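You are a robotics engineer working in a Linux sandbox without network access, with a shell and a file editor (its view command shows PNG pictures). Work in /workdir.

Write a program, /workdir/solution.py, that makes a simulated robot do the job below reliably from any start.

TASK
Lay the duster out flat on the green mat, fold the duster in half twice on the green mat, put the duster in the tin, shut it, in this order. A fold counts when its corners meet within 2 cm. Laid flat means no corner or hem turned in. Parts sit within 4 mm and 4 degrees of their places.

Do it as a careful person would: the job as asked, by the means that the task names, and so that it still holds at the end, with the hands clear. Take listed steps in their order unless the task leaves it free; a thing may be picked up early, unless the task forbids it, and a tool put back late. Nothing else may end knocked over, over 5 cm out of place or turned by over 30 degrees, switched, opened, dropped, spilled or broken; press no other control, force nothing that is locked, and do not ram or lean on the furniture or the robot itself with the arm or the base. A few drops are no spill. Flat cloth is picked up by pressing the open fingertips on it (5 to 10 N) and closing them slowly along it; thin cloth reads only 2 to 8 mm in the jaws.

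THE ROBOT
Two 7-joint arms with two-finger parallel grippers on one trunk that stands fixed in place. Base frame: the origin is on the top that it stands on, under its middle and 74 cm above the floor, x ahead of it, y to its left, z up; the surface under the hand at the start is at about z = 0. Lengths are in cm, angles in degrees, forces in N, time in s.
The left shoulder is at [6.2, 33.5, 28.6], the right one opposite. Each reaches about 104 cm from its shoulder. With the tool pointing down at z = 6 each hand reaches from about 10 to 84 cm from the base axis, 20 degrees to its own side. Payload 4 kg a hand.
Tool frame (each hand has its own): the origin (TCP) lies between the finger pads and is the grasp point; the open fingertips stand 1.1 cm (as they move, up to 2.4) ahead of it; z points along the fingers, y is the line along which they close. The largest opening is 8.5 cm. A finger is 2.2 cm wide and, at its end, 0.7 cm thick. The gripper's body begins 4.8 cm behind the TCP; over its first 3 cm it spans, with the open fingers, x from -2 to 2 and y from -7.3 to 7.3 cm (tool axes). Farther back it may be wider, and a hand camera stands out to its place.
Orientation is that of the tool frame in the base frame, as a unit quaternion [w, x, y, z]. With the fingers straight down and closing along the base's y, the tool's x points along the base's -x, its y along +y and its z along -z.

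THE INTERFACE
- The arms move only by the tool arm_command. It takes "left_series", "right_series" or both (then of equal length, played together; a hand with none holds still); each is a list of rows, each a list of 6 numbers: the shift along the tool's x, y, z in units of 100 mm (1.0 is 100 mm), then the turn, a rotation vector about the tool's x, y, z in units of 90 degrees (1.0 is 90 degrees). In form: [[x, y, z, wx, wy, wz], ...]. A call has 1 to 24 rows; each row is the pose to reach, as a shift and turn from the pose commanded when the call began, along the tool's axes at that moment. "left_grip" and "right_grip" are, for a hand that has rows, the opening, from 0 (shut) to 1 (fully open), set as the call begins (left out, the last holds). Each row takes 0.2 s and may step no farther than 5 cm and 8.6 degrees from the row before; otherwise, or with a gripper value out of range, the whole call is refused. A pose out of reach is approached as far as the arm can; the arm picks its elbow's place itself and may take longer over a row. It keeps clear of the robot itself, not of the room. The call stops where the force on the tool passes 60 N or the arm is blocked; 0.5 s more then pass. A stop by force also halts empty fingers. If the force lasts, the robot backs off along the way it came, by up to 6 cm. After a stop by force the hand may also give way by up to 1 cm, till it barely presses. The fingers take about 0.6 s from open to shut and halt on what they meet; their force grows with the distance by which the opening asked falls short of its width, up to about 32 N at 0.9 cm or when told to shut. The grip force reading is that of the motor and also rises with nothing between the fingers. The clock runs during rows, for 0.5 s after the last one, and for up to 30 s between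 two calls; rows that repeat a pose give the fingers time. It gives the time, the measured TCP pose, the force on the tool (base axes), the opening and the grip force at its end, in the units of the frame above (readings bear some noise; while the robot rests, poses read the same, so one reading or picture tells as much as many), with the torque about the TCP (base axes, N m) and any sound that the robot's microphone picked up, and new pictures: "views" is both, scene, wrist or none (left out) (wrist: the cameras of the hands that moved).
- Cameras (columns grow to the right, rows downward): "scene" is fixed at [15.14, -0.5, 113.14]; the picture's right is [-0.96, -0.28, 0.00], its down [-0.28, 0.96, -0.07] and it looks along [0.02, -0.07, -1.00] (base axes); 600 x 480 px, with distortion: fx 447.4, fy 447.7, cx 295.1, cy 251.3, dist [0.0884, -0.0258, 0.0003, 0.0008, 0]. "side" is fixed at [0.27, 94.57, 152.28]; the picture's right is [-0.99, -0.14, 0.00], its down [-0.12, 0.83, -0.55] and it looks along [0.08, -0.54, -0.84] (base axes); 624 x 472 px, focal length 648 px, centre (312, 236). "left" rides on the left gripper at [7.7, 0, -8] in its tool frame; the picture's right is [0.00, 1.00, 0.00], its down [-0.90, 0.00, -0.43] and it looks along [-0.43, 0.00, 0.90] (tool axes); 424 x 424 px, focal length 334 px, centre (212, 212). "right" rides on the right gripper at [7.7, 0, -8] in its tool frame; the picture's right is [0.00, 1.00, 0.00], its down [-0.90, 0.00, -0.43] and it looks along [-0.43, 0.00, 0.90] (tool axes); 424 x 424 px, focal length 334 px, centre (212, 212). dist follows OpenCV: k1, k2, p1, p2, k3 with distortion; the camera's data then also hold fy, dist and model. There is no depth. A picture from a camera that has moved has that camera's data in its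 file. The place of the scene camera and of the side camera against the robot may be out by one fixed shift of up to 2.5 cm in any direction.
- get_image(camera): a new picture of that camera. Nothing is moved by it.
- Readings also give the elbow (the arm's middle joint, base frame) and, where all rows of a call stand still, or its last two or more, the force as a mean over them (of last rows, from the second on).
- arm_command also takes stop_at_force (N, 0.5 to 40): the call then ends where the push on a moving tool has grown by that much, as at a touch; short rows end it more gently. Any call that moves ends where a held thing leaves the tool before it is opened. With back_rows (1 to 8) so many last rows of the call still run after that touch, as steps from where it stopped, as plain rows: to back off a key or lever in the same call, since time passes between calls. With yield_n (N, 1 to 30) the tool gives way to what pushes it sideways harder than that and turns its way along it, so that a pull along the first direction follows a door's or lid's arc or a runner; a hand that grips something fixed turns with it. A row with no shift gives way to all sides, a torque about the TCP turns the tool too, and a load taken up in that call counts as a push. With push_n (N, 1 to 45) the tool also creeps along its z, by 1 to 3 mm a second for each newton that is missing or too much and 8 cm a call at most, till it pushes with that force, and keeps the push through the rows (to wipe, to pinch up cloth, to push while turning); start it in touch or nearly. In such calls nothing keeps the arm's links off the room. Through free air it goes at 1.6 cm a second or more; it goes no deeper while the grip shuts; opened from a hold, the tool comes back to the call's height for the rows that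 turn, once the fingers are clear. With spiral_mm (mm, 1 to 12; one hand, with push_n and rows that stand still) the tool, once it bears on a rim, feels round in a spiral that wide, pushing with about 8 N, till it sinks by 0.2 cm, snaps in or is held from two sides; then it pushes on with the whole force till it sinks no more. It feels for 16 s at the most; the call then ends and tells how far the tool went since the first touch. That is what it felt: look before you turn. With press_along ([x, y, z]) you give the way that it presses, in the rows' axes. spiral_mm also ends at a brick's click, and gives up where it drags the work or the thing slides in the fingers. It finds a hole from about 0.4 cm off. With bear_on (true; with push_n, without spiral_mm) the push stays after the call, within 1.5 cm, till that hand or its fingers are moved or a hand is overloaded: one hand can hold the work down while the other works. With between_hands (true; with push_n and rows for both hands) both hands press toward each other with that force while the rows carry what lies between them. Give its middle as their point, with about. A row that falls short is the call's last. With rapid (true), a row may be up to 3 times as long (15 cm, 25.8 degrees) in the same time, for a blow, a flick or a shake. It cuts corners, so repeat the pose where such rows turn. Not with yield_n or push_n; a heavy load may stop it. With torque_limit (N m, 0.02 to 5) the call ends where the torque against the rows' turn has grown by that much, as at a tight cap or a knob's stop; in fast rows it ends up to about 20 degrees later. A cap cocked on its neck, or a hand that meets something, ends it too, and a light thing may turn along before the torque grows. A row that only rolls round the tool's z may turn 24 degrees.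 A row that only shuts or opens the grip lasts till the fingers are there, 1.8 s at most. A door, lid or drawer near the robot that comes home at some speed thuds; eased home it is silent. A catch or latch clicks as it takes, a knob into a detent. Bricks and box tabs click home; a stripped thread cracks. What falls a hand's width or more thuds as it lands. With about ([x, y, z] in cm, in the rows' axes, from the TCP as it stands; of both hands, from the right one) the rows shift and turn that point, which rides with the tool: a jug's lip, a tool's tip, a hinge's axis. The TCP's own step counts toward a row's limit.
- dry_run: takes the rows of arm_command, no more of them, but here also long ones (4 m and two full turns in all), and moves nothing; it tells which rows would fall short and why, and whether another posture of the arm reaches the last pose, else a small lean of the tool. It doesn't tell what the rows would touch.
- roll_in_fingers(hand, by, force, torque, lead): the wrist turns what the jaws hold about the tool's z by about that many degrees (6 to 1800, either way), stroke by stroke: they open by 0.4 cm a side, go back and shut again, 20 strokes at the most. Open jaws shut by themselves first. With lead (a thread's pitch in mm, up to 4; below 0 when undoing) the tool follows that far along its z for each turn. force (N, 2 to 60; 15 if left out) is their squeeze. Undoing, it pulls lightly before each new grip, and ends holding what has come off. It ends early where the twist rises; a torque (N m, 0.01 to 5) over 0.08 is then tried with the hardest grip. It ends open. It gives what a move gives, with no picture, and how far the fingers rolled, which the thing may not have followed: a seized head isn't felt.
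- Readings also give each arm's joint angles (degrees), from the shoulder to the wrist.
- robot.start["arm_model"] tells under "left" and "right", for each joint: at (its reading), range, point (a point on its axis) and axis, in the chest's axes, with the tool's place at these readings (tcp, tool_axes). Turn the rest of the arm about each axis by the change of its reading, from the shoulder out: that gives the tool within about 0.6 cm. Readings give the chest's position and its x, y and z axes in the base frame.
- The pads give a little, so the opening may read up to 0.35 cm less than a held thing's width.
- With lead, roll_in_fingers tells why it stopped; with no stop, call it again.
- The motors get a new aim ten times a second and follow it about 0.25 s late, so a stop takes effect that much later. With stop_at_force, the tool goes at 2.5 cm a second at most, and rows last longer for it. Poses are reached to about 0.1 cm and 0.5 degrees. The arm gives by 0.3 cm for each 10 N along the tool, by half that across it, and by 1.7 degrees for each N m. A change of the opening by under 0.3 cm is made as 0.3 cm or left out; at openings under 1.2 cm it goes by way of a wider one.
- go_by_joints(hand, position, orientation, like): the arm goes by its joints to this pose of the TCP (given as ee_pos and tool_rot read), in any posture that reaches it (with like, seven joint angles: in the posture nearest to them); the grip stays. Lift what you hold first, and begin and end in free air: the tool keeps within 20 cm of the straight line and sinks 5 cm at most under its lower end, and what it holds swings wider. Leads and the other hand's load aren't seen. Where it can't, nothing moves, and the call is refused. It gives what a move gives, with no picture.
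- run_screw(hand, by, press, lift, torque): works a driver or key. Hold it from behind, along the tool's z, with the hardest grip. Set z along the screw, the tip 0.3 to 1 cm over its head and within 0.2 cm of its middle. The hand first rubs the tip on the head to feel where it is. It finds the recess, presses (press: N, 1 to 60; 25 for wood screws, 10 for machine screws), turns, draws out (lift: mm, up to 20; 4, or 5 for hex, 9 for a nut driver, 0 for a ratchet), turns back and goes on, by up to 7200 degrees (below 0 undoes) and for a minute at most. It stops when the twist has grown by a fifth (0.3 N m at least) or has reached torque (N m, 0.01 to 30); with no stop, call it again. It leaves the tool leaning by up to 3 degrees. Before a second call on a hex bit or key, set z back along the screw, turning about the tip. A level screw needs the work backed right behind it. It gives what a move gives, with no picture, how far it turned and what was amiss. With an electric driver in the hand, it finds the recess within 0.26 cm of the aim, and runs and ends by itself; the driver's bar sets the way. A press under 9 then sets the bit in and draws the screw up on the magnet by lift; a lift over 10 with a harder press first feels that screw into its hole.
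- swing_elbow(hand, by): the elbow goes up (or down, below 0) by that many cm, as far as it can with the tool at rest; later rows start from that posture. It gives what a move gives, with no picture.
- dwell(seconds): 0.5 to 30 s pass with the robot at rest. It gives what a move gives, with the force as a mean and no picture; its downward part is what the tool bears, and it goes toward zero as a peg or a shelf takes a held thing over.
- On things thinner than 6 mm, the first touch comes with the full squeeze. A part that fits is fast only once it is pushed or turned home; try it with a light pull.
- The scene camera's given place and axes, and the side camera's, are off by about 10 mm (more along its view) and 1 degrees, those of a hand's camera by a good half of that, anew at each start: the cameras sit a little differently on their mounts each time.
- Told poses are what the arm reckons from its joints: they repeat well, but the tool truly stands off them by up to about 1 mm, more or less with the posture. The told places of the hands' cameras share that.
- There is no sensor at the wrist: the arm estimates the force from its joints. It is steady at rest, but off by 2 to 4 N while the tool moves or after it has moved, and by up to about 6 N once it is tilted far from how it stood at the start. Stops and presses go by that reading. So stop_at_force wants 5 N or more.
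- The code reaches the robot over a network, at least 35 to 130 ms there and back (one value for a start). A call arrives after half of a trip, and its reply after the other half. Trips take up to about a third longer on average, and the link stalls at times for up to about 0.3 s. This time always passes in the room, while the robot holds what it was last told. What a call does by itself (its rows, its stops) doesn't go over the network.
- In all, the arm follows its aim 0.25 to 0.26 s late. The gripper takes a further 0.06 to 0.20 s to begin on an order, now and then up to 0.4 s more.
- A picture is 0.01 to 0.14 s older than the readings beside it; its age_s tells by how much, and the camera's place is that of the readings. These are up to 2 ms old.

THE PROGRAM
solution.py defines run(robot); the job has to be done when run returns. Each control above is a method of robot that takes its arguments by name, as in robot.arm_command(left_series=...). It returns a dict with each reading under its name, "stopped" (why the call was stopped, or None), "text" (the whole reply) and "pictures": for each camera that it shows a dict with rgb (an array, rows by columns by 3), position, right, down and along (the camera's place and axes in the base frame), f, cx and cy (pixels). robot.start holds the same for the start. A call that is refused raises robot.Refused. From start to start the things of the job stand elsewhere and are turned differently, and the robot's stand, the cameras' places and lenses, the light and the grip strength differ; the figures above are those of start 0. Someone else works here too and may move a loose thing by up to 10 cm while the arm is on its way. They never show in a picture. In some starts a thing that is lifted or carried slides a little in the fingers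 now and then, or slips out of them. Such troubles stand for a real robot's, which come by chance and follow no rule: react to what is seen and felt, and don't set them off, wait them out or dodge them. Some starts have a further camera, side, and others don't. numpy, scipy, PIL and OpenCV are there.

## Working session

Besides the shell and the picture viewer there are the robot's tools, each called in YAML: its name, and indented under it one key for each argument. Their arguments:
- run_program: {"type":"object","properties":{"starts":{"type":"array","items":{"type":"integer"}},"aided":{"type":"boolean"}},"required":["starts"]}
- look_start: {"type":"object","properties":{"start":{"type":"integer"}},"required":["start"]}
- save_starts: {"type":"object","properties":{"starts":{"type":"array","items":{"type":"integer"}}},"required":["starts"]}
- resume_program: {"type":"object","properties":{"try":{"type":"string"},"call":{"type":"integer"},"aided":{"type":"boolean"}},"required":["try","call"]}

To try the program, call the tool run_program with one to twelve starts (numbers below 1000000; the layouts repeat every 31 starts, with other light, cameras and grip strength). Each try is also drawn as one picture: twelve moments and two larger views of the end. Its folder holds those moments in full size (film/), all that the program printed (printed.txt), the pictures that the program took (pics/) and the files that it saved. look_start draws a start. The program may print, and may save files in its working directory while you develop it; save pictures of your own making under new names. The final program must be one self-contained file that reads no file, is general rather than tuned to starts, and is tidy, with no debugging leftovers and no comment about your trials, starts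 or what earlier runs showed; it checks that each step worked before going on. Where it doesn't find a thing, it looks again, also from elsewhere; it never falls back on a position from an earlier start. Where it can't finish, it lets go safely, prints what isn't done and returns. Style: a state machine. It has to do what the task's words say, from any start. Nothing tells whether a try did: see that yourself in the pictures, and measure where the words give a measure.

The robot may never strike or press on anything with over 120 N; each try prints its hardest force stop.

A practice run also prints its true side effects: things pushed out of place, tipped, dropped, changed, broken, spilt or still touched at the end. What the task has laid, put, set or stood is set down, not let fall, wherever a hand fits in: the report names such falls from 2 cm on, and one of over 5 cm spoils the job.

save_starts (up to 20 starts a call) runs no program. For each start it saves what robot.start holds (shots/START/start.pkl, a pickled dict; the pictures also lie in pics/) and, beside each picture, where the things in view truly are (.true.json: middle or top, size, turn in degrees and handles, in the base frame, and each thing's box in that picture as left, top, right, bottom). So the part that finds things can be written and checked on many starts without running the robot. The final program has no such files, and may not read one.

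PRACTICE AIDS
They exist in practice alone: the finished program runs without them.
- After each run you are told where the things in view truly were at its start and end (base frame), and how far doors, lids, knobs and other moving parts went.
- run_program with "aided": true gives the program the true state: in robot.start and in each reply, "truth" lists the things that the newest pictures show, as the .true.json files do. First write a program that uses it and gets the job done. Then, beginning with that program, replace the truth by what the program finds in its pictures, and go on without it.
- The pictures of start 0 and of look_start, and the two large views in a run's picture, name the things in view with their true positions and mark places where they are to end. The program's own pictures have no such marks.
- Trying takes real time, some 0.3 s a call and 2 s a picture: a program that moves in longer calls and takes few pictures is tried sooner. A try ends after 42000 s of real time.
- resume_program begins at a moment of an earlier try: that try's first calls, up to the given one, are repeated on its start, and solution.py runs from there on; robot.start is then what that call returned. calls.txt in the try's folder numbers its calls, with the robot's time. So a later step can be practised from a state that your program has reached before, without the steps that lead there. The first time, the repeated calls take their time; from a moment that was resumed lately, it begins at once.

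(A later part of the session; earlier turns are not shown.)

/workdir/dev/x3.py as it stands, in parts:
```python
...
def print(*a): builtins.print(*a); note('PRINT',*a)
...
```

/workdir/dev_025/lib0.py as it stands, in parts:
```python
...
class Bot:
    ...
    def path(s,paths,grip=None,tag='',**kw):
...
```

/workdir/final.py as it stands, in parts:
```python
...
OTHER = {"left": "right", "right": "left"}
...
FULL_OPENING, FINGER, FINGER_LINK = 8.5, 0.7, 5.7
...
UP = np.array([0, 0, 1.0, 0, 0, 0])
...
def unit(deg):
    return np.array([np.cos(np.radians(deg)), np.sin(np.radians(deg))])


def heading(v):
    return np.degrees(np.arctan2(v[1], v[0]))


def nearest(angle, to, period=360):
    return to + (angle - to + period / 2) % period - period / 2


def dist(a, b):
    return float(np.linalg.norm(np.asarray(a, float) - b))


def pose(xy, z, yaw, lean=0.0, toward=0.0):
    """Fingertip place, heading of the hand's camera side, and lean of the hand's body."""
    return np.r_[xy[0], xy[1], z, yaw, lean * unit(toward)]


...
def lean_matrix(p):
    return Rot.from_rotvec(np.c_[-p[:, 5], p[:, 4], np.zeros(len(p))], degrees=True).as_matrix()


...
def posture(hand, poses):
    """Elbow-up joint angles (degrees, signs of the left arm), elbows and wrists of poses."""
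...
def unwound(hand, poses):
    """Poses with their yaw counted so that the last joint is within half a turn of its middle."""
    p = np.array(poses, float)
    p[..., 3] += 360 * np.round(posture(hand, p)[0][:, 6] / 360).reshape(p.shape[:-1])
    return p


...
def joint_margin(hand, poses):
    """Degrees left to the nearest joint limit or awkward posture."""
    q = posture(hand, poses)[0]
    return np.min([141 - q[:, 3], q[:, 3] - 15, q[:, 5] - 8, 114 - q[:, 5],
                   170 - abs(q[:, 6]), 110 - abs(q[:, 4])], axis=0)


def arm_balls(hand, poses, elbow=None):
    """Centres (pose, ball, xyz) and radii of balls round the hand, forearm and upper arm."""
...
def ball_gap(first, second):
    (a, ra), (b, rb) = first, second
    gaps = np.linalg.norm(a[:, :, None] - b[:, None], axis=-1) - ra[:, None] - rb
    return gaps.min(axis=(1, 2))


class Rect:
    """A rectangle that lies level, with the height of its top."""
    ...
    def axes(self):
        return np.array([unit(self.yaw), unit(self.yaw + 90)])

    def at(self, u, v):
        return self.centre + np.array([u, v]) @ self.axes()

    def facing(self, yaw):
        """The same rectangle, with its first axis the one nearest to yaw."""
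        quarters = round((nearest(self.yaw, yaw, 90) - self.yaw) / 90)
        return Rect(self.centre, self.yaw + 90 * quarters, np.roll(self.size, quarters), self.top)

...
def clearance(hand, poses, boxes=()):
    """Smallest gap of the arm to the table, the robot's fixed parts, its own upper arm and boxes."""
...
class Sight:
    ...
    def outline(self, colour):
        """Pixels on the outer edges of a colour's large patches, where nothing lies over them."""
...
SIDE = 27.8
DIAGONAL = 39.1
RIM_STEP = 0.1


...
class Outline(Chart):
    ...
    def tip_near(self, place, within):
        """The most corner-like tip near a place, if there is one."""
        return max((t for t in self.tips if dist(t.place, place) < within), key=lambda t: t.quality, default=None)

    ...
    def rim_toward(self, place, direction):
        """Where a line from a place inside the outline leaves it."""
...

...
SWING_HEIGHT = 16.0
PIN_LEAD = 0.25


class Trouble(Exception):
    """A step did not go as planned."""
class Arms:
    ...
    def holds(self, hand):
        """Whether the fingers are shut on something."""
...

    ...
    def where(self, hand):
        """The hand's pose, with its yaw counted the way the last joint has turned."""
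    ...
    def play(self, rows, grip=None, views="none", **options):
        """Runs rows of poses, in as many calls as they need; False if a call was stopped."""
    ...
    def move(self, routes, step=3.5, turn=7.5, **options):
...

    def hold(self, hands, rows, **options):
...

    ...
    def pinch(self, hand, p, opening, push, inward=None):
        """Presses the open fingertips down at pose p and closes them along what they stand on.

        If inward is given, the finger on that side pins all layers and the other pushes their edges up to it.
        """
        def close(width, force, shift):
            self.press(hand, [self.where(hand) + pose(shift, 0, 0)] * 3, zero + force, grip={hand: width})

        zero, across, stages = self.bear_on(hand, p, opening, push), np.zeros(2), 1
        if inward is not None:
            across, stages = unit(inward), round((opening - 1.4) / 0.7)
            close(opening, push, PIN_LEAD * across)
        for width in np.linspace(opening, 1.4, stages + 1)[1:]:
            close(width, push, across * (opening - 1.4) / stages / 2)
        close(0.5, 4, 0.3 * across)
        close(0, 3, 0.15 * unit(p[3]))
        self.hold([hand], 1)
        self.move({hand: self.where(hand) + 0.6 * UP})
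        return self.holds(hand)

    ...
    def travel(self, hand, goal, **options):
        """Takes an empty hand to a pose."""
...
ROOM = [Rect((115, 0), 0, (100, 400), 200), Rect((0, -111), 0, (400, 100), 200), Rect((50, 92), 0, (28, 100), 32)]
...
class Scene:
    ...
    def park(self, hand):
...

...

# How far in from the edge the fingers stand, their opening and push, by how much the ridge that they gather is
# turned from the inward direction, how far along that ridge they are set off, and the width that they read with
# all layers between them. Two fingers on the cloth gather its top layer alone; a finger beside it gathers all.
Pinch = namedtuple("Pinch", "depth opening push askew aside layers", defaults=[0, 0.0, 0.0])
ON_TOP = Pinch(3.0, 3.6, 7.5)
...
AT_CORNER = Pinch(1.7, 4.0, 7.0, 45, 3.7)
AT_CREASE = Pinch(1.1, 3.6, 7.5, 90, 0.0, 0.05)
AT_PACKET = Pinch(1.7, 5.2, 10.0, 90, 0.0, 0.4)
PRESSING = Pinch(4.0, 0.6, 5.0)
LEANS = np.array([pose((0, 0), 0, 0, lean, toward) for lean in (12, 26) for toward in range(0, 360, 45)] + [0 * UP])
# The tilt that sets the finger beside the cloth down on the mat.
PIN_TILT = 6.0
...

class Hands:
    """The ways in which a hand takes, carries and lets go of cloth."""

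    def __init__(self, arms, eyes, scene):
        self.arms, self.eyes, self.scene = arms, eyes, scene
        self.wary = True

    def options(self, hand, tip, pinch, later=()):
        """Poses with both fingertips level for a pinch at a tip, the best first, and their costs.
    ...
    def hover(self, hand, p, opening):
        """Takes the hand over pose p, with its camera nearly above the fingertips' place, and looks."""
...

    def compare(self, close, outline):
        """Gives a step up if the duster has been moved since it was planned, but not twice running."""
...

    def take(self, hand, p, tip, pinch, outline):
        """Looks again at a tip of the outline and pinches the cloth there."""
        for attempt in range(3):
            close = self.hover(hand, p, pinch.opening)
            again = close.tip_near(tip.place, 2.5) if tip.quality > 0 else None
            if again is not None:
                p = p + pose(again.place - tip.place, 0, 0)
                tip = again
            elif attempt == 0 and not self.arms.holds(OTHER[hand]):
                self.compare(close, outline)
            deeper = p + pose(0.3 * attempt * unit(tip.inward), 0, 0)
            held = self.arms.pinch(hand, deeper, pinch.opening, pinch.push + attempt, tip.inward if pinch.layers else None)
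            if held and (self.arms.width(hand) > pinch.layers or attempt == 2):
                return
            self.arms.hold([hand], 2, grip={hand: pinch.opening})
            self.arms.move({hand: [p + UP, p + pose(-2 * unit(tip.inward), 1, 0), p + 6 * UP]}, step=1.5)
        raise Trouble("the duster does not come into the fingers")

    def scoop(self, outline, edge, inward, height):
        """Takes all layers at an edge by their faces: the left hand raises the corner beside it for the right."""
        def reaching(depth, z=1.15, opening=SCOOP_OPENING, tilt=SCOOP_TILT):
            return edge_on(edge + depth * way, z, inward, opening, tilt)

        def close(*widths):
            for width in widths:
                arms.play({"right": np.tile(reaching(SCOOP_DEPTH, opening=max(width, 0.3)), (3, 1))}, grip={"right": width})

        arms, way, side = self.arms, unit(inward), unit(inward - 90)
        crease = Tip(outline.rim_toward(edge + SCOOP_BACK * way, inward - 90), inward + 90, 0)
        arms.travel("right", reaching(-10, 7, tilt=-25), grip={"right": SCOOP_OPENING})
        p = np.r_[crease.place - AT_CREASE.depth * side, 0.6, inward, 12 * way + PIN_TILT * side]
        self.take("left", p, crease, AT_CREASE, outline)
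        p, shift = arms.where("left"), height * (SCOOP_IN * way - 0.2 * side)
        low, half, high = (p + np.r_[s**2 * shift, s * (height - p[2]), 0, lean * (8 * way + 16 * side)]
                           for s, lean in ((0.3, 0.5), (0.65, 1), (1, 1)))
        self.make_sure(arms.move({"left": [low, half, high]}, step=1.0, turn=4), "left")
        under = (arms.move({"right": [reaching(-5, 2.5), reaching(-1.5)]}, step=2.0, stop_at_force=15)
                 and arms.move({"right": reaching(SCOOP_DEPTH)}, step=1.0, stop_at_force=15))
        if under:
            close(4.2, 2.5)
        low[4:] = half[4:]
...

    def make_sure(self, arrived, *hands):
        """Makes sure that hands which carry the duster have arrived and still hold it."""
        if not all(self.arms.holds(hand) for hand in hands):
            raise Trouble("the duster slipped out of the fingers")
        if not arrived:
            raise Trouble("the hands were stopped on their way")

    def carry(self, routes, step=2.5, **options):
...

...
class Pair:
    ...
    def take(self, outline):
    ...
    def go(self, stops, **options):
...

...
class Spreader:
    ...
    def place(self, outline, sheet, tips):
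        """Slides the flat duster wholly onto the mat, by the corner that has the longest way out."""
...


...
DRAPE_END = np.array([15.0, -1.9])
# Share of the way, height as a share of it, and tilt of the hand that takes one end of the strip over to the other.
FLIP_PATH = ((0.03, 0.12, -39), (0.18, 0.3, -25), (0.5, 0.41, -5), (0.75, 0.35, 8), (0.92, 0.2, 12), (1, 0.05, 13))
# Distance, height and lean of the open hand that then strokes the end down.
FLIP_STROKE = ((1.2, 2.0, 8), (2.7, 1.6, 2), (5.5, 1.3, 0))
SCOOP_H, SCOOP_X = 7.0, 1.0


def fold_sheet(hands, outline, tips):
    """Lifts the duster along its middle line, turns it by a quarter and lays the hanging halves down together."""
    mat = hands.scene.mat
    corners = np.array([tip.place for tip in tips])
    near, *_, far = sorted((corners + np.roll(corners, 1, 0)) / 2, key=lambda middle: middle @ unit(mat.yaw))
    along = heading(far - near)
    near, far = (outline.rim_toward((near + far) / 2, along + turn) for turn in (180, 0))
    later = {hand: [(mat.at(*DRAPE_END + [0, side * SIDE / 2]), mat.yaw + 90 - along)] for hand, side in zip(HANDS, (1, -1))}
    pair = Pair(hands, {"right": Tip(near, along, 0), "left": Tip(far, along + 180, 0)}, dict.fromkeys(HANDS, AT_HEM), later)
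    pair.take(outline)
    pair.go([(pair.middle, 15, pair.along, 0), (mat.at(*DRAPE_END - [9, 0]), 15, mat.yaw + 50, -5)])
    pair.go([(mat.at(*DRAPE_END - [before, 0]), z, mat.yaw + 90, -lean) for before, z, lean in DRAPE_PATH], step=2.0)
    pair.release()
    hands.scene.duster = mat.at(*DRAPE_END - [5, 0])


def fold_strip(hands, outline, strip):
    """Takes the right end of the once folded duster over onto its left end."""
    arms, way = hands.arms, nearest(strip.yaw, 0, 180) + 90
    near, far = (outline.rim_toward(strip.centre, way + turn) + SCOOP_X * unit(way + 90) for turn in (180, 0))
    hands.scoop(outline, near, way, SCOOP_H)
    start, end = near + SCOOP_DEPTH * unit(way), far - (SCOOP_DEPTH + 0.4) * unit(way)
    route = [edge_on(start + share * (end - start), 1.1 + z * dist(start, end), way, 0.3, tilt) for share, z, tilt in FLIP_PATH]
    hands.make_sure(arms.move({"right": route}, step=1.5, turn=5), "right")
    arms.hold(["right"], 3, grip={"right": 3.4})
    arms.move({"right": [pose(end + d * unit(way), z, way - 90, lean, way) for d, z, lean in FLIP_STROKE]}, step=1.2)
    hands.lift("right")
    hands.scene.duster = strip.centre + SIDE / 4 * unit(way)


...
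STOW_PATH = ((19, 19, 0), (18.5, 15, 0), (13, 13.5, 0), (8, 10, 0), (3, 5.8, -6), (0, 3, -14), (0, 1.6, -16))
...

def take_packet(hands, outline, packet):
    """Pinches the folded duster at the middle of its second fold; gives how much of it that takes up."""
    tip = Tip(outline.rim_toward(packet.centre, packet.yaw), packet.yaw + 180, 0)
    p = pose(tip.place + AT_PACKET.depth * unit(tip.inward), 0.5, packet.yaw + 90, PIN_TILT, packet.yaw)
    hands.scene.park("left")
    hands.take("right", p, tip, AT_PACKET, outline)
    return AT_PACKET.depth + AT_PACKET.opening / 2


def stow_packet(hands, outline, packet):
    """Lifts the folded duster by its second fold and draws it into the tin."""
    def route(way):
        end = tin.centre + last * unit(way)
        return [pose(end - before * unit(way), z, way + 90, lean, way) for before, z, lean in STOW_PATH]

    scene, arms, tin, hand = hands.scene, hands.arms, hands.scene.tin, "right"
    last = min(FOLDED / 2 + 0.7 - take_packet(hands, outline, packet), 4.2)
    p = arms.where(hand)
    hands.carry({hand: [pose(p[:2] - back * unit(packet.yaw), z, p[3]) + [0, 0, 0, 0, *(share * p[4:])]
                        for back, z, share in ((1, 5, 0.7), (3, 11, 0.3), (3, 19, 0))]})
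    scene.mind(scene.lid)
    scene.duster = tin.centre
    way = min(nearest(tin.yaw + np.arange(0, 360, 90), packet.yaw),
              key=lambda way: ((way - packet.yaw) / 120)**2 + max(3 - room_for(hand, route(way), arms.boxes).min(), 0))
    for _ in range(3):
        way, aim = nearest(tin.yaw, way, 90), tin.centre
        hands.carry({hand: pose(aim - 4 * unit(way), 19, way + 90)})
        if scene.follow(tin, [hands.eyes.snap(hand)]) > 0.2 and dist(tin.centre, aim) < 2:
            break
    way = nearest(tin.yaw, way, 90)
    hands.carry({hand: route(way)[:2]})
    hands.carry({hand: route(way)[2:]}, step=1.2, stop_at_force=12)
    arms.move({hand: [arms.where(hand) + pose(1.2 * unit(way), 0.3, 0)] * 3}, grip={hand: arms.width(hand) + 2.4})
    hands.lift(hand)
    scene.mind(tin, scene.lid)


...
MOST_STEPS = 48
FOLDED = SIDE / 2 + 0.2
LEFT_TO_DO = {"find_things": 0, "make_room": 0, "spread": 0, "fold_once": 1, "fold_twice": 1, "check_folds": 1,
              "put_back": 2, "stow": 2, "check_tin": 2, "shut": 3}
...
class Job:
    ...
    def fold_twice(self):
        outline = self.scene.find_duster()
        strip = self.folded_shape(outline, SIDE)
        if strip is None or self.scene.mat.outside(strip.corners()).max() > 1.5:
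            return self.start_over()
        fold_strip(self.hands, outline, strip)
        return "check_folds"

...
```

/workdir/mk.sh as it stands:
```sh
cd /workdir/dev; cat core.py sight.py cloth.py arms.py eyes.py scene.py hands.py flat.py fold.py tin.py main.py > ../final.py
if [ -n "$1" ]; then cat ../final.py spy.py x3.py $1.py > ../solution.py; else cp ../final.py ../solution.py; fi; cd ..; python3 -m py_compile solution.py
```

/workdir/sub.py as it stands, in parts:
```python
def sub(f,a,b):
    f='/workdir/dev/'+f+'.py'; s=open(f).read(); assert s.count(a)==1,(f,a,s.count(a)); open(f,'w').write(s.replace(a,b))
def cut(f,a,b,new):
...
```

```bash
cd /workdir; cp -r dev dev_038; cat sub.py; cat > e.py <<'EOF'
from sub import *
sub('arms','PIN_LEAD = 0.25\n','')
sub('arms','''            close(opening, push, PIN_LEAD * across)
''','')
sub('hands','''# How far in from the edge the fingers stand, their opening and push, by how much the ridge that they gather is
# turned from the inward direction, how far along that ridge they are set off, and the width that they read with
# all layers between them. Two fingers on the cloth gather its top layer alone; a finger beside it gathers all.
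Pinch = namedtuple("Pinch", "depth opening push askew aside layers", defaults=[0, 0.0, 0.0])''',
'''# How far in from the edge the fingers stand, their opening and push, by how much the ridge that they gather is
# turned from the inward direction, and how far along that ridge they are set off. Two fingers on the cloth gather
# its top layer alone; to gather all, one stands on the mat beside it, lower by the layers' thickness.
Pinch = namedtuple("Pinch", "depth opening push askew aside layers", defaults=[0, 0.0, 0.0])''')
sub('hands','AT_CREASE = Pinch(1.1, 3.6, 7.5, 90, 0.0, 0.05)','AT_CREASE = Pinch(1.1, 3.6, 7.5, 90, 0.0, 0.25)')
sub('hands','AT_PACKET = Pinch(1.7, 5.2, 10.0, 90, 0.0, 0.4)','AT_PACKET = Pinch(1.7, 5.2, 10.0, 90, 0.0, 0.6)')
cut('hands','# The tilt that sets the finger beside','class Hands:','''# The hand that takes an edge by its faces: how far it reaches in, its opening, its tilt about the edge, its lean along
# it, and its roll while it goes in under the raised corner.
SCOOP_DEPTH, SCOOP_OPENING, SCOOP_TILT, SCOOP_LEAN, SCOOP_ROLL = 3.0, 7.0, -45.0, 15.0, 35.0
SCOOP_ENTRY = 4.5
# The hand that raises the corner: distance from the edge and from the crease, height, and lean away from the other.
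RAISE_PATH = ((2.2, 2.7, 2.5, 8), (2.8, 2.9, 4.7, 16), (3.7, 3.3, 7.0, 20))
LOWER_PATH = ((3.2, 2.6, 5.2, 20), (2.5, 1.8, 2.6, 16))


def edge_on(place, z, inward, opening, tilt, roll=0.0):
    """The pose of the right hand, tilted about an edge, that has its outer fingertip at a place and height."""
    along, way = np.r_[unit(inward - 90), 0], np.r_[unit(inward), 0]
    turns = Rot.from_rotvec([-tilt * along, SCOOP_LEAN * way, roll * UP[:3]], degrees=True)
    side, across, body = (turns[0] * turns[1] * turns[2]).apply([-along, way, UP[:3]])
    drawn_back = FINGER_LINK - np.sqrt(FINGER_LINK**2 - max(opening / 2 - FINGER, 0)**2)
    middle = np.r_[place, z] + opening / 2 * across - drawn_back * body
    p = pose(middle, middle[2], 0, np.degrees(np.arccos(body[2])), heading(body))
    p[3] = heading(lean_matrix(p[None])[0].T @ side)
    return unwound("right", p)


''')
cut('hands','    def take(self, hand, p, tip, pinch, outline):','    def make_sure','''    def take(self, hand, p, tip, pinch, outline):
        """Looks again at a tip of the outline and pinches the cloth there."""
        for attempt in range(3):
            close = self.hover(hand, p, pinch.opening)
            again = close.tip_near(tip.place, 2.5) if tip.quality > 0 else None
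            if again is not None:
                p = p + pose(again.place - tip.place, 0, 0)
                tip = again
            elif attempt == 0 and not self.arms.holds(OTHER[hand]):
                self.compare(close, outline)
            if self.arms.pinch(hand, p + pose(0.3 * attempt * unit(tip.inward), 0, 0), pinch.opening, pinch.push + attempt):
                return
            self.back_off(hand, p, tip.inward, pinch.opening)
        raise Trouble("the duster does not come into the fingers")

    def take_layers(self, hand, inside, inward, pinch, outline):
        """Pinches all layers at a fold, which lies straight outward from a place inside the outline."""
        def upon(seen):
            tilt = np.degrees(pinch.layers / (pinch.opening + FINGER))
            spot = seen.rim_toward(inside, inward + 180) + pinch.depth * unit(inward)
            return unwound(hand, pose(spot, 0.5, inward - 90, tilt, inward + 180))

        p = upon(outline)
        for attempt in range(4):
            close = self.hover(hand, p, pinch.opening)
            if attempt == 0:
                self.compare(close, outline)
            p = upon(close) if close.area > 20 else p
            if self.arms.pinch(hand, p, pinch.opening, pinch.push, inward) and self.arms.width(hand) > pinch.layers - 0.2:
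                return
            self.back_off(hand, p, inward, pinch.opening)
            pinch = pinch._replace(depth=pinch.depth + 0.3, opening=pinch.opening + 0.6)
        raise Trouble("the duster does not come into the fingers")

    def back_off(self, hand, p, inward, opening):
        """Lets go after a pinch at pose p, stroking outward what it has pushed in."""
        self.arms.hold([hand], 2, grip={hand: opening})
        self.arms.move({hand: [p + UP, p + pose(-2 * unit(inward), 1, 0), p + 6 * UP]}, step=1.5)

    def scoop(self, outline, shape, aside):
        """Takes all layers at a shape's near edge by their faces, so far aside of its crease; gives the edge's place.

        The left hand raises the crease's corner. The right goes in beneath it and slides along under the edge.
        """
        def reaching(aside, depth, z=1.3, opening=SCOOP_OPENING, tilt=SCOOP_TILT, roll=0):
            return edge_on(corner + depth * way + aside * side, z, shape.yaw, opening, tilt, roll)

        def raising(path):
            return [np.r_[corner + depth * way + aside * side, z, yaw, lean * (way - side)] for depth, aside, z, lean in path]

        def close(*widths):
            for width in widths:
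                arms.play({"right": np.tile(reaching(aside, SCOOP_DEPTH, opening=max(width, 0.3)), (3, 1))}, grip={"right": width})

        arms, (way, side) = self.arms, shape.axes()
        edge = outline.rim_toward(shape.at(0, aside - FOLDED / 2), shape.yaw + 180)
        corner, entry = edge - aside * side, [(-9, 7, -25), (-4, 2.5, -40), (-1.5, 1.3, SCOOP_TILT), (SCOOP_DEPTH, 1.3, SCOOP_TILT)]
        entry = [reaching(SCOOP_ENTRY, depth, z, tilt=tilt, roll=SCOOP_ROLL) for depth, z, tilt in entry]
        arms.travel("right", entry[0], grip={"right": SCOOP_OPENING})
        self.take_layers("left", corner + 2 * way + 6 * side, shape.yaw + 90, AT_CREASE, outline)
        yaw = arms.where("left")[3]
        self.make_sure(arms.move({"left": raising(RAISE_PATH)}, step=1.0, turn=4), "left")
        under = (arms.move({"right": entry[1:3]}, step=2.0, stop_at_force=15)
                 and arms.move({"right": entry[3]}, step=1.0, stop_at_force=15))
        slide = [reaching((aside + SCOOP_ENTRY) / 2, SCOOP_DEPTH, roll=SCOOP_ROLL / 2), reaching(aside, SCOOP_DEPTH)]
        arms.move({"left": raising(LOWER_PATH), "right": slide if under else entry[0]}, step=0.8, turn=4)
        if under:
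            close(4.5, 2.5)
        arms.hold(["left"], 2, grip={"left": 2.4})
        arms.move({"left": raising([(3.5, 0.8, 4.6, 16), (7.5, -1, 12, 16)])})
        if under:
            close(1.2, 0)
        self.scene.park("left")
        if not arms.holds("right") or arms.width("right") < 0.15:
            if under:
                close(2.5)
                arms.move({"right": [reaching(aside, depth, z, 2.5, tilt) for depth, z, tilt in ((-1, 1.5, -42), (-3, 5, -30), (-3, 11, 0))]}, step=1.2)
            raise Trouble("the duster's edge does not come between the fingers")
        return edge

''')
sub('cloth','DIAGONAL = 39.1\n','DIAGONAL = 39.1\nFOLDED = SIDE / 2 + 0.2\n')
sub('main','FOLDED = SIDE / 2 + 0.2\n','')
cut('fold','# Share of the way, height as a share','def fold_sheet','''# Share of the way, height as a share of it, and tilt of the hand that takes one end of the strip over to the other.
FLIP_PATH = ((0.03, 0.12, -39), (0.18, 0.3, -25), (0.5, 0.41, -5), (0.75, 0.35, 8), (0.95, 0.2, 12), (1, 0.05, 13))
# Distance, height and tilt of the open hand that then strokes the end down and leaves.
FLIP_STROKE = ((-0.5, 2.0, 8), (1.0, 1.7, 2), (3.8, 1.5, 0), (3.8, 5, 0), (0, 12, 0))
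# How far from the crease that hand holds the end, and how far short of the other end it lets go.
FLIP_ASIDE, FLIP_SHORT = 10.0, 2.5


''')
cut('fold','def fold_strip','    hands.scene.duster = strip.centre','''def fold_strip(hands, outline, strip):
    """Takes the right end of the once folded duster over onto its left end."""
    arms, way = hands.arms, strip.yaw
    near = hands.scoop(outline, strip, FLIP_ASIDE)
    start, end = near + SCOOP_DEPTH * unit(way), outline.rim_toward(near + FOLDED * unit(way), way) - FLIP_SHORT * unit(way)
    route = [edge_on(start + share * (end - start), 1.1 + z * dist(start, end), way, 0.3, tilt) for share, z, tilt in FLIP_PATH]
    hands.make_sure(arms.move({"right": route}, step=1.5, turn=5), "right")
    arms.hold(["right"], 3, grip={"right": 3.4})
    arms.move({"right": [edge_on(end + d * unit(way), z, way, 3.4, tilt) for d, z, tilt in FLIP_STROKE]}, step=1.2)
''')
sub('main','fold_strip(self.hands, outline, strip)','fold_strip(self.hands, outline, strip.facing(self.scene.mat.yaw + 90))')
cut('tin','def take_packet','    hands.carry({hand: [pose(p[:2] - back','''def take_packet(hands, outline, packet):
    """Pinches the folded duster at the middle of its second fold; gives how much of it that takes up."""
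    hands.scene.park("left")
    hands.take_layers("right", packet.centre, packet.yaw + 180, AT_PACKET, outline)
    return AT_PACKET.depth + AT_PACKET.opening / 2


def stow_packet(hands, outline, packet):
    """Lifts the folded duster by its second fold and draws it into the tin."""
    def route(way):
        end = tin.centre + last * unit(way)
        return [pose(end - before * unit(way), z, way + grip, lean, way) for before, z, lean in STOW_PATH]

    scene, arms, tin, hand = hands.scene, hands.arms, hands.scene.tin, "right"
    last = min(FOLDED / 2 + 0.7 - take_packet(hands, outline, packet), 4.2)
    p = arms.where(hand)
    grip = nearest(90, p[3] - packet.yaw, 180)
''')
sub('tin','19, way + 90)})','19, way + grip)})')
EOF
python3 e.py; sh mk.sh; cat > k4.py <<'EOF'
import sys; sys.path.insert(0,'/workdir')
from final import *
np.set_printoptions(precision=1,suppress=True,linewidth=160)
shape=Rect((24.7,15),90,(27.8,14.1)); way,side=shape.axes(); corner=np.array([31.75,1.2])
def reaching(aside, depth, z=1.3, opening=SCOOP_OPENING, tilt=SCOOP_TILT, roll=0): return edge_on(corner + depth * way + aside * side, z, shape.yaw, opening, tilt, roll)
def raising(path): return [np.r_[corner + depth * way + aside * side, z, 90, lean * (way - side)] for depth, aside, z, lean in path]
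def show(n,r,l=None):
    print(n,r,'q',posture('right',r)[0][0],'clr',clearance('right',r,ROOM)[0].round(1),'jm',joint_margin('right',r)[0].round(0), '' if l is None else ('gap',ball_gap(arm_balls('right',r),arm_balls('left',l))[0].round(1),joint_margin('left',l)[0].round()))
hi=raising(RAISE_PATH)[-1]; lo=raising(LOWER_PATH)
E=[(-9, 7, -25), (-4, 2.5, -40), (-1.5, 1.3, SCOOP_TILT), (SCOOP_DEPTH, 1.3, SCOOP_TILT)]
show('wait',reaching(4.5,-9,7,tilt=-25,roll=35),pose((30.5,3.2),.5,90,3,0))
show('wait',reaching(4.5,-9,7,tilt=-25,roll=35),pose((30.5,-1.8),11.5,90,3,0))
for d,z,t in E: show('entry',reaching(4.5,d,z,tilt=t,roll=35),hi)
show('mid',reaching(7.25,3,roll=17),lo[0]); show('end',reaching(10,3),lo[1]); show('end',reaching(9,3),lo[1]); show('shut',reaching(10,3,opening=.3),lo[1])
for d,z,t in ((-1, 1.5, -42), (-3, 5, -30), (-3, 11, 0)): show('back',reaching(10,d,z,2.5,t))
start=corner+10*side+3*way; end=start+(27.6-5.5)*way
for s,z,t in FLIP_PATH: show('flip',edge_on(start+s*(end-start),1.1+z*22,90,.3,t))
for d,z,t in FLIP_STROKE: show('stroke',edge_on(end+d*way,z,90,3.4,t))
EOF
python3 k4.py
```

```text
def sub(f,a,b):
    f='/workdir/dev/'+f+'.py'; s=open(f).read(); assert s.count(a)==1,(f,a,s.count(a)); open(f,'w').write(s.replace(a,b))
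def cut(f,a,b,new):
    f='/workdir/dev/'+f+'.py'; s=open(f).read(); assert s.count(a)==1,(f,a,s.count(a)); i=s.index(a); j=s.index(b,i+1) if b else len(s); open(f,'w').write(s[:i]+new+s[j:])
wait [  25.1   -5.1    8.  -141.7   15.5  -24.4] q [-27.2  26.7   0.  130.4  51.7  37.9 123.2] clr 10.1 jm 11.0 ('gap', np.float64(3.3), np.float64(21.0))
wait [  25.1   -5.1    8.  -141.7   15.5  -24.4] q [-27.2  26.7   0.  130.4  51.7  37.9 123.2] clr 10.1 jm 11.0 ('gap', np.float64(-0.2), np.float64(29.0))
entry [  25.1   -5.1    8.  -141.7   15.5  -24.4] q [-27.2  26.7   0.  130.4  51.7  37.9 123.2] clr 10.1 jm 11.0 ('gap', np.float64(7.9), np.float64(22.0))
entry [  25.1   -0.5    4.2 -139.5   16.3  -39. ] q [-23.1  41.3   0.  134.4  85.7  42.4  78.6] clr 5.3 jm 7.0 ('gap', np.float64(4.6), np.float64(22.0))
entry [  25.1    1.9    3.2 -138.8   16.6  -43.9] q [-23.6  46.8   0.  134.   93.5  47.   68.5] clr 3.9 jm 7.0 ('gap', np.float64(3.2), np.float64(22.0))
entry [  25.1    6.4    3.2 -138.8   16.6  -43.9] q [-30.9  46.8   0.  130.2  97.4  46.5  73.5] clr 3.9 jm 11.0 ('gap', np.float64(-0.1), np.float64(22.0))
mid [  23.3    6.9    3.4 -156.8   16.6  -43.9] q [-33.5  46.5   0.  132.5 101.8  46.7  88.9] clr 4.0 jm 8.0 ('gap', np.float64(0.3), np.float64(23.0))
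end [  21.6    7.2    3.3 -173.8   16.6  -43.9] q [-35.8  46.6   0.  134.8 106.3  47.3 102.6] clr 3.9 jm 4.0 ('gap', np.float64(-0.6), np.float64(23.0))
end [  22.6    7.2    3.3 -173.8   16.6  -43.9] q [-34.7  46.6   0.  133.3 103.9  46.9 104.6] clr 3.9 jm 6.0 ('gap', np.float64(-1.4), np.float64(23.0))
shut [  21.8    4.3    1.4 -173.8   16.6  -43.9] q [-30.9  50.5   0.  137.  106.7  48.7  94.7] clr 2.1 jm 3.0 ('gap', np.float64(1.1), np.float64(23.0))
back [  21.7    1.1    2.3 -174.2   16.4  -41. ] q [-27.4  46.5   0.  139.1 101.3  45.   98. ] clr 3.2 jm 2.0 
back [  21.7   -0.7    5.6 -176.    15.7  -29.3] q [-33.6  32.2   0.  135.3  76.6  34.1 136.7] clr 7.5 jm 6.0 
back [ 21.7  -0.5  11.  180.   15.   -0. ] q [ -53.1   26.9    0.   110.    15.    53.2 -137. ] clr 12.4 jm 31.0 
flip [  21.8    5.     3.8 -174.7   16.2  -38. ] q [-36.   41.3   0.  134.4  98.1  40.6 114.2] clr 5.0 jm 7.0 
flip [  21.8    8.3    7.8 -176.7   15.5  -24.4] q [-48.7  31.3   0.  120.2  57.2  33.5 175.2] clr 9.4 jm -5.0 
flip [ 21.8  15.4  10.1 180.7  15.   -4.9] q [ -61.9   39.2    0.    88.    18.6   57.1 -129.6] clr 13.4 jm 40.0 
flip [ 21.8  20.9   8.8 178.9  15.    7.8] q [ -67.4   54.6    0.    58.5   10.9   80.2 -114.7] clr 6.7 jm 34.0 
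flip [ 21.8  25.3   5.5 178.4  15.1  11.7] q [ -69.5   67.6    0.    36.7    9.9   92.2 -110. ] clr 3.8 jm 22.0 
flip [ 21.8  26.4   2.2 178.3  15.1  12.7] q [ -69.9   73.3    0.    29.9    9.7   94.  -109.1] clr 3.3 jm 15.0 
stroke [ 21.7  27.5   1.7 178.9  15.    7.8] q [ -69.5   69.5    0.    38.7   11.3   84.7 -111.8] clr 3.4 jm 24.0 
stroke [ 21.7  29.    1.6 179.7  15.    2. ] q [ -68.9   66.1    0.    46.1   13.7   75.5 -115.2] clr 3.3 jm 31.0 
stroke [ 21.7  31.8   1.4 180.   15.   -0. ] q [ -69.4   69.2    0.    39.3   14.4   77.3 -114.5] clr 2.8 jm 24.0 
stroke [ 21.7  31.8   4.9 180.   15.   -0. ] q [ -69.4   67.     0.    37.7   14.2   81.  -113.5] clr 2.8 jm 23.0 
stroke [ 21.7  28.   11.9 180.   15.   -0. ] q [ -68.2   56.6    0.    47.6   14.1   81.8 -114.5] clr 3.8 jm 32.0 
```

```bash
cd /workdir; python3 - <<'EOF'
from sub import *
sub('hands',".apply([-along, way, UP[:3]])",".apply([along, way, UP[:3]])")
EOF
sh mk.sh; grep -h "margin" runs/038_start14/log.txt | sed -n '/left/p' | tail -8 | cut -c1-120; cat >> k4.py <<'EOF'
print()
for roll in (0,20,35):
  for entry in (4.5,5.5):
    r=reaching(entry,3,roll=roll); out=[]
    for lx,ly in ((10,20),(20,20),(10,30),(20,30),(30,20),(30,30),(15,40)):
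        l=np.r_[hi[:4],lx,ly]; out.append(f'{lx},{ly}:{ball_gap(arm_balls("right",r),arm_balls("left",l))[0]:.1f}/{joint_margin("left",l)[0]:.0f}')
    print(roll,entry,*out)
for aside in (9,10):
    r=reaching(aside,3); out=[]
    for lx,ly in ((10,20),(20,20),(10,30),(20,30),(30,20),(30,30),(15,40)):
        l=np.r_[lo[1][:4],lx,ly]; out.append(f'{lx},{ly}:{ball_gap(arm_balls("right",r),arm_balls("left",l))[0]:.1f}/{clearance("left",l)[0]:.0f}')
    print('low',aside,*out)
EOF
python3 k4.py
```

```text
  margin 2.3 at 19 of 34 {'left': [32.0, 21.0, 11.0, -162.0, 4.0, 1.0]}
  margin 1.6 at 0 of 11 {'left': [29.0, 24.0, 15.0, -130.0, 4.0, -3.0], 'right': [14.0, 6.0, 15.0, 50.0, 4.0, -3.0]}
  margin 1.1 at 16 of 37 {'left': [30.0, 27.0, 1.0, -90.0, 25.0, -0.0], 'right': [30.0, 3.0, 1.0, 90.0, 25.0, -0.0]}
  margin 1.7 at 16 of 29 {'left': [20.0, 62.0, 26.0, 60.0, -0.0, 0.0]}
  margin 3.6 at 17 of 18 {'left': [30.0, 1.0, 12.0, 90.0, 6.0, 12.0]}
  margin 4.4 at 0 of 9 {'left': [27.0, 5.0, 7.0, 90.0, 22.0, 20.0]}
  margin -0.1 at 5 of 6 {'left': [29.0, 3.0, 3.0, 90.0, 22.0, 20.0]}
  margin -0.2 at 0 of 2 {'left': [29.0, 3.0, 3.0, 90.0, 22.0, 20.0]}
wait [ 25.1  -5.1   8.   38.3  15.5 -24.4] q [-27.2  26.7   0.  130.4  51.7  37.9 -56.8] clr 10.1 jm 11.0 ('gap', np.float64(2.4), np.float64(21.0))
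wait [ 25.1  -5.1   8.   38.3  15.5 -24.4] q [-27.2  26.7   0.  130.4  51.7  37.9 -56.8] clr 10.1 jm 11.0 ('gap', np.float64(-3.6), np.float64(29.0))
entry [ 25.1  -5.1   8.   38.3  15.5 -24.4] q [-27.2  26.7   0.  130.4  51.7  37.9 -56.8] clr 10.1 jm 11.0 ('gap', np.float64(5.6), np.float64(22.0))
entry [ 25.1  -0.5   4.2  40.5  16.3 -39. ] q [ -23.1   41.3    0.   134.4   85.7   42.4 -101.4] clr 5.3 jm 7.0 ('gap', np.float64(4.6), np.float64(22.0))
entry [ 25.1   1.9   3.2  41.2  16.6 -43.9] q [ -23.6   46.8    0.   134.    93.5   47.  -111.5] clr 3.9 jm 7.0 ('gap', np.float64(3.2), np.float64(22.0))
entry [ 25.1   6.4   3.2  41.2  16.6 -43.9] q [ -30.9   46.8    0.   130.2   97.4   46.5 -106.5] clr 3.9 jm 11.0 ('gap', np.float64(-0.1), np.float64(22.0))
mid [ 23.3   6.9   3.4  23.2  16.6 -43.9] q [-33.5  46.5   0.  132.5 101.8  46.7 -91.1] clr 4.0 jm 8.0 ('gap', np.float64(0.3), np.float64(23.0))
end [ 21.6   7.2   3.3   6.2  16.6 -43.9] q [-35.8  46.6   0.  134.8 106.3  47.3 -77.4] clr 3.9 jm 4.0 ('gap', np.float64(-0.6), np.float64(23.0))
end [ 22.6   7.2   3.3   6.2  16.6 -43.9] q [-34.7  46.6   0.  133.3 103.9  46.9 -75.4] clr 3.9 jm 6.0 ('gap', np.float64(-1.4), np.float64(23.0))
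shut [ 21.8   4.3   1.4   6.2  16.6 -43.9] q [-30.9  50.5   0.  137.  106.7  48.7 -85.3] clr 2.1 jm 3.0 ('gap', np.float64(1.1), np.float64(23.0))
back [ 21.7   1.1   2.3   5.8  16.4 -41. ] q [-27.4  46.5   0.  139.1 101.3  45.  -82. ] clr 3.2 jm 2.0 
back [ 21.7  -0.7   5.6   4.   15.7 -29.3] q [-33.6  32.2   0.  135.3  76.6  34.1 -43.3] clr 7.5 jm 6.0 
back [21.7 -0.5 11.   0.  15.  -0. ] q [-53.1  26.9   0.  110.   15.   53.2  43. ] clr 12.8 jm 31.0 
flip [ 21.8   5.    3.8   5.3  16.2 -38. ] q [-36.   41.3   0.  134.4  98.1  40.6 -65.8] clr 5.0 jm 7.0 
flip [ 21.8   8.3   7.8   3.3  15.5 -24.4] q [-48.7  31.3   0.  120.2  57.2  33.5  -4.8] clr 10.0 jm 21.0 
flip [21.8 15.4 10.1  0.7 15.  -4.9] q [-61.9  39.2   0.   88.   18.6  57.1  50.4] clr 13.6 jm 49.0 
flip [21.8 20.9  8.8 -1.1 15.   7.8] q [-67.4  54.6   0.   58.5  10.9  80.2  65.3] clr 9.3 jm 34.0 
flip [21.8 25.3  5.5 -1.6 15.1 11.7] q [-69.5  67.6   0.   36.7   9.9  92.2  70. ] clr 7.0 jm 22.0 
flip [21.8 26.4  2.2 -1.7 15.1 12.7] q [-69.9  73.3   0.   29.9   9.7  94.   70.9] clr 4.7 jm 15.0 
stroke [21.7 27.5  1.7 -1.1 15.   7.8] q [-69.5  69.5   0.   38.7  11.3  84.7  68.2] clr 4.9 jm 24.0 
stroke [21.7 29.   1.6 -0.3 15.   2. ] q [-68.9  66.1   0.   46.1  13.7  75.5  64.8] clr 5.1 jm 31.0 
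stroke [21.7 31.8  1.4  0.  15.  -0. ] q [-69.4  69.2   0.   39.3  14.4  77.3  65.5] clr 5.1 jm 24.0 
stroke [21.7 31.8  4.9  0.  15.  -0. ] q [-69.4  67.    0.   37.7  14.2  81.   66.5] clr 6.2 jm 23.0 
stroke [21.7 28.  11.9  0.  15.  -0. ] q [-68.2  56.6   0.   47.6  14.1  81.8  65.5] clr 7.0 jm 32.0 

0 4.5 10,20:-1.5/14 20,20:-1.6/22 10,30:-1.6/8 20,30:-1.7/17 30,20:-2.0/30 30,30:-1.8/26 15,40:-1.7/9
0 5.5 10,20:-2.1/14 20,20:-2.0/22 10,30:-2.2/8 20,30:-2.1/17 30,20:-2.1/30 30,30:-1.8/26 15,40:-2.3/9
20 4.5 10,20:-1.9/14 20,20:-1.5/22 10,30:-1.9/8 20,30:-1.5/17 30,20:-1.1/30 30,30:-1.1/26 15,40:-1.6/9
20 5.5 10,20:-1.1/14 20,20:-0.7/22 10,30:-1.1/8 20,30:-0.7/17 30,20:-0.3/30 30,30:-0.3/26 15,40:-0.9/9
35 4.5 10,20:-0.5/14 20,20:-0.1/22 10,30:-0.4/8 20,30:-0.0/17 30,20:0.2/30 30,30:0.4/26 15,40:-0.1/9
35 5.5 10,20:0.4/14 20,20:0.5/22 10,30:0.4/8 20,30:0.8/17 30,20:-0.0/30 30,30:1.2/26 15,40:0.7/9
low 9 10,20:-1.8/6 20,20:-0.6/5 10,30:-0.5/5 20,30:0.4/5 30,20:0.9/4 30,30:1.6/4 15,40:1.2/5
low 10 10,20:-1.1/6 20,20:0.3/5 10,30:0.0/5 20,30:1.1/5 30,20:1.1/4 30,30:2.4/4 15,40:1.7/5
```

```bash
cd /workdir; python3 tr.py fold_twice 038_start9 038_start26 | cut -c1-170 | grep -v STATE; grep -n "left the tool" runs/038_start9/log.txt | cut -c1-200; A=24,14,18 python3 st.py 400 4 038_start9:160-170 038_start26:164-172 038_start6:212-220 038_start13:284-292
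```

```text
038_start9
   130 [[17.7 2.0 1.4] [17.9 1.3 1.5] [18.0 28.9 1.5] [18.0 28.9 0.3]] top 1.7  r[25.23 9.89 37.9] w8.53
   143 [[17.8 2.0 1.5] [18.3 1.0 1.2] [18.6 28.4 1.5] [18.5 28.7 0.3]] top 2.2  l[29.14 3.75 2.91] w0.19
   144 [[17.8 2.1 1.5] [18.3 1.0 1.3] [18.6 28.4 1.5] [18.5 28.7 0.3]] top 2.2  l[28.95 3.75 3.25] w0.19
   ==  0 7.50 179.17] -> True
   145 [[18.6 2.5 1.7] [19.7 1.2 1.6] [18.6 28.4 1.5] [18.5 28.7 0.3]] top 7.6  l[28.16 5.78 8.97] w0.19
   147 [[19.3 3.1 1.8] [20.1 2.8 1.7] [18.6 28.4 1.5] [18.5 28.7 0.3]] top 7.6  r[23.72 5.05 4.59] w6.05
   148 [[19.3 3.1 1.7] [20.2 2.8 1.8] [18.6 28.4 1.5] [18.5 28.7 0.3]] top 7.6  r[23.9 4.24 4.06] w4.24
   149 [[19.4 3.0 1.1] [20.3 3.0 1.1] [18.5 28.2 1.5] [18.5 28.6 0.3]] top 7.6  r[23.84 3.58 3.67] w2.27
   150 [[19.4 3.1 1.2] [20.3 2.9 1.1] [18.5 28.2 1.5] [18.5 28.6 0.3]] top 3.5  l[29.44 4.19 4.86] w0.19
   151 [[19.4 3.1 1.3] [20.3 2.9 1.2] [18.5 28.2 1.5] [18.5 28.6 0.3]] top 3.8  l[29.43 4.19 4.85] w2.4
   153 [[19.4 3.1 1.3] [20.2 2.9 1.4] [18.5 28.2 1.5] [18.5 28.6 0.3]] top 3.1  r[23.76 3.08 3.15] w1.16
   154 [[19.4 3.1 1.3] [20.2 2.9 1.4] [18.5 28.0 1.5] [18.5 28.6 0.3]] top 3.1  r[23.83 2.75 2.83] w0.16
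   158 [[19.3 3.5 1.8] [23.1 5.0 1.8] [18.4 28.0 1.5] [18.5 28.6 0.3]] top 5.1  r[24.23 26.35 4.24] w0.0
   PRI ped out of the fingers
   PRI PRINT START OVER
   PRI PRINT ENOUGH
038_start26
   134 [[17.9 1.5 0.7] [17.9 1.6 0.9] [17.5 28.8 1.3] [17.4 29.2 0.7]] top 2.0  r[25.01 9.95 37.77] w8.51
   147 [[17.9 1.4 0.6] [18.3 1.2 0.7] [18.5 28.2 1.2] [18.5 28.8 0.7]] top 2.0  l[29.11 3.75 2.93] w0.2
   148 [[17.9 1.4 0.6] [18.3 1.2 0.7] [18.5 28.2 1.2] [18.5 28.8 0.7]] top 2.2  l[29.01 3.86 3.23] w0.2
   ==  0 7.50 180.89] -> True
   149 [[19.7 1.5 0.5] [20.4 1.4 0.5] [18.5 28.2 1.2] [18.5 28.8 0.7]] top 7.6  l[28.22 5.82 9.07] w0.2
   150 [[19.7 1.5 0.5] [20.4 1.4 0.5] [18.5 28.2 1.2] [18.5 28.8 0.7]] top 7.5  r[23.8 0.54 4.5] w6.04
   151 [[20.0 1.6 0.7] [21.1 2.1 0.9] [18.5 28.2 1.2] [18.5 28.8 0.7]] top 7.6  r[23.68 4.99 4.6] w6.04
   152 [[20.1 1.7 0.7] [21.0 2.3 0.9] [18.5 28.2 1.2] [18.5 28.8 0.7]] top 7.5  r[23.86 4.18 4.03] w4.19
   153 [[20.1 1.7 0.7] [21.0 2.2 0.9] [18.5 28.2 1.2] [18.5 28.8 0.7]] top 7.5  r[23.93 3.52 3.61] w2.48
   154 [[20.1 1.7 0.6] [20.9 2.3 0.9] [18.5 28.2 1.2] [18.5 28.8 0.7]] top 3.3  l[29.5 4.3 4.72] w0.2
   155 [[20.1 1.7 0.7] [20.9 2.3 0.9] [18.5 28.2 1.2] [18.5 28.8 0.7]] top 3.9  l[29.49 4.31 4.73] w2.41
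   157 [[20.1 1.7 0.7] [20.8 2.2 0.9] [18.5 28.2 1.2] [18.5 28.8 0.7]] top 3.7  r[23.86 2.9 3.17] w1.19
   158 [[20.1 1.7 0.5] [20.9 2.1 0.7] [18.5 28.2 1.2] [18.5 28.8 0.7]] top 3.7  r[23.91 2.69 2.85] w0.0
   162 [[20.1 1.6 0.4] [21.0 1.9 0.4] [18.5 28.2 1.2] [18.5 28.8 0.7]] top 3.6  r[23.85 3.45 3.59] w2.48
   PRI me between the fingers
   167 [[20.1 1.6 0.6] [20.6 1.7 0.7] [18.5 28.2 1.2] [18.5 28.8 0.7]] top 3.6  r[19.01 15.06 37.88] w8.51
   PRI PRINT START OVER
   PRI PRINT ENOUGH
```

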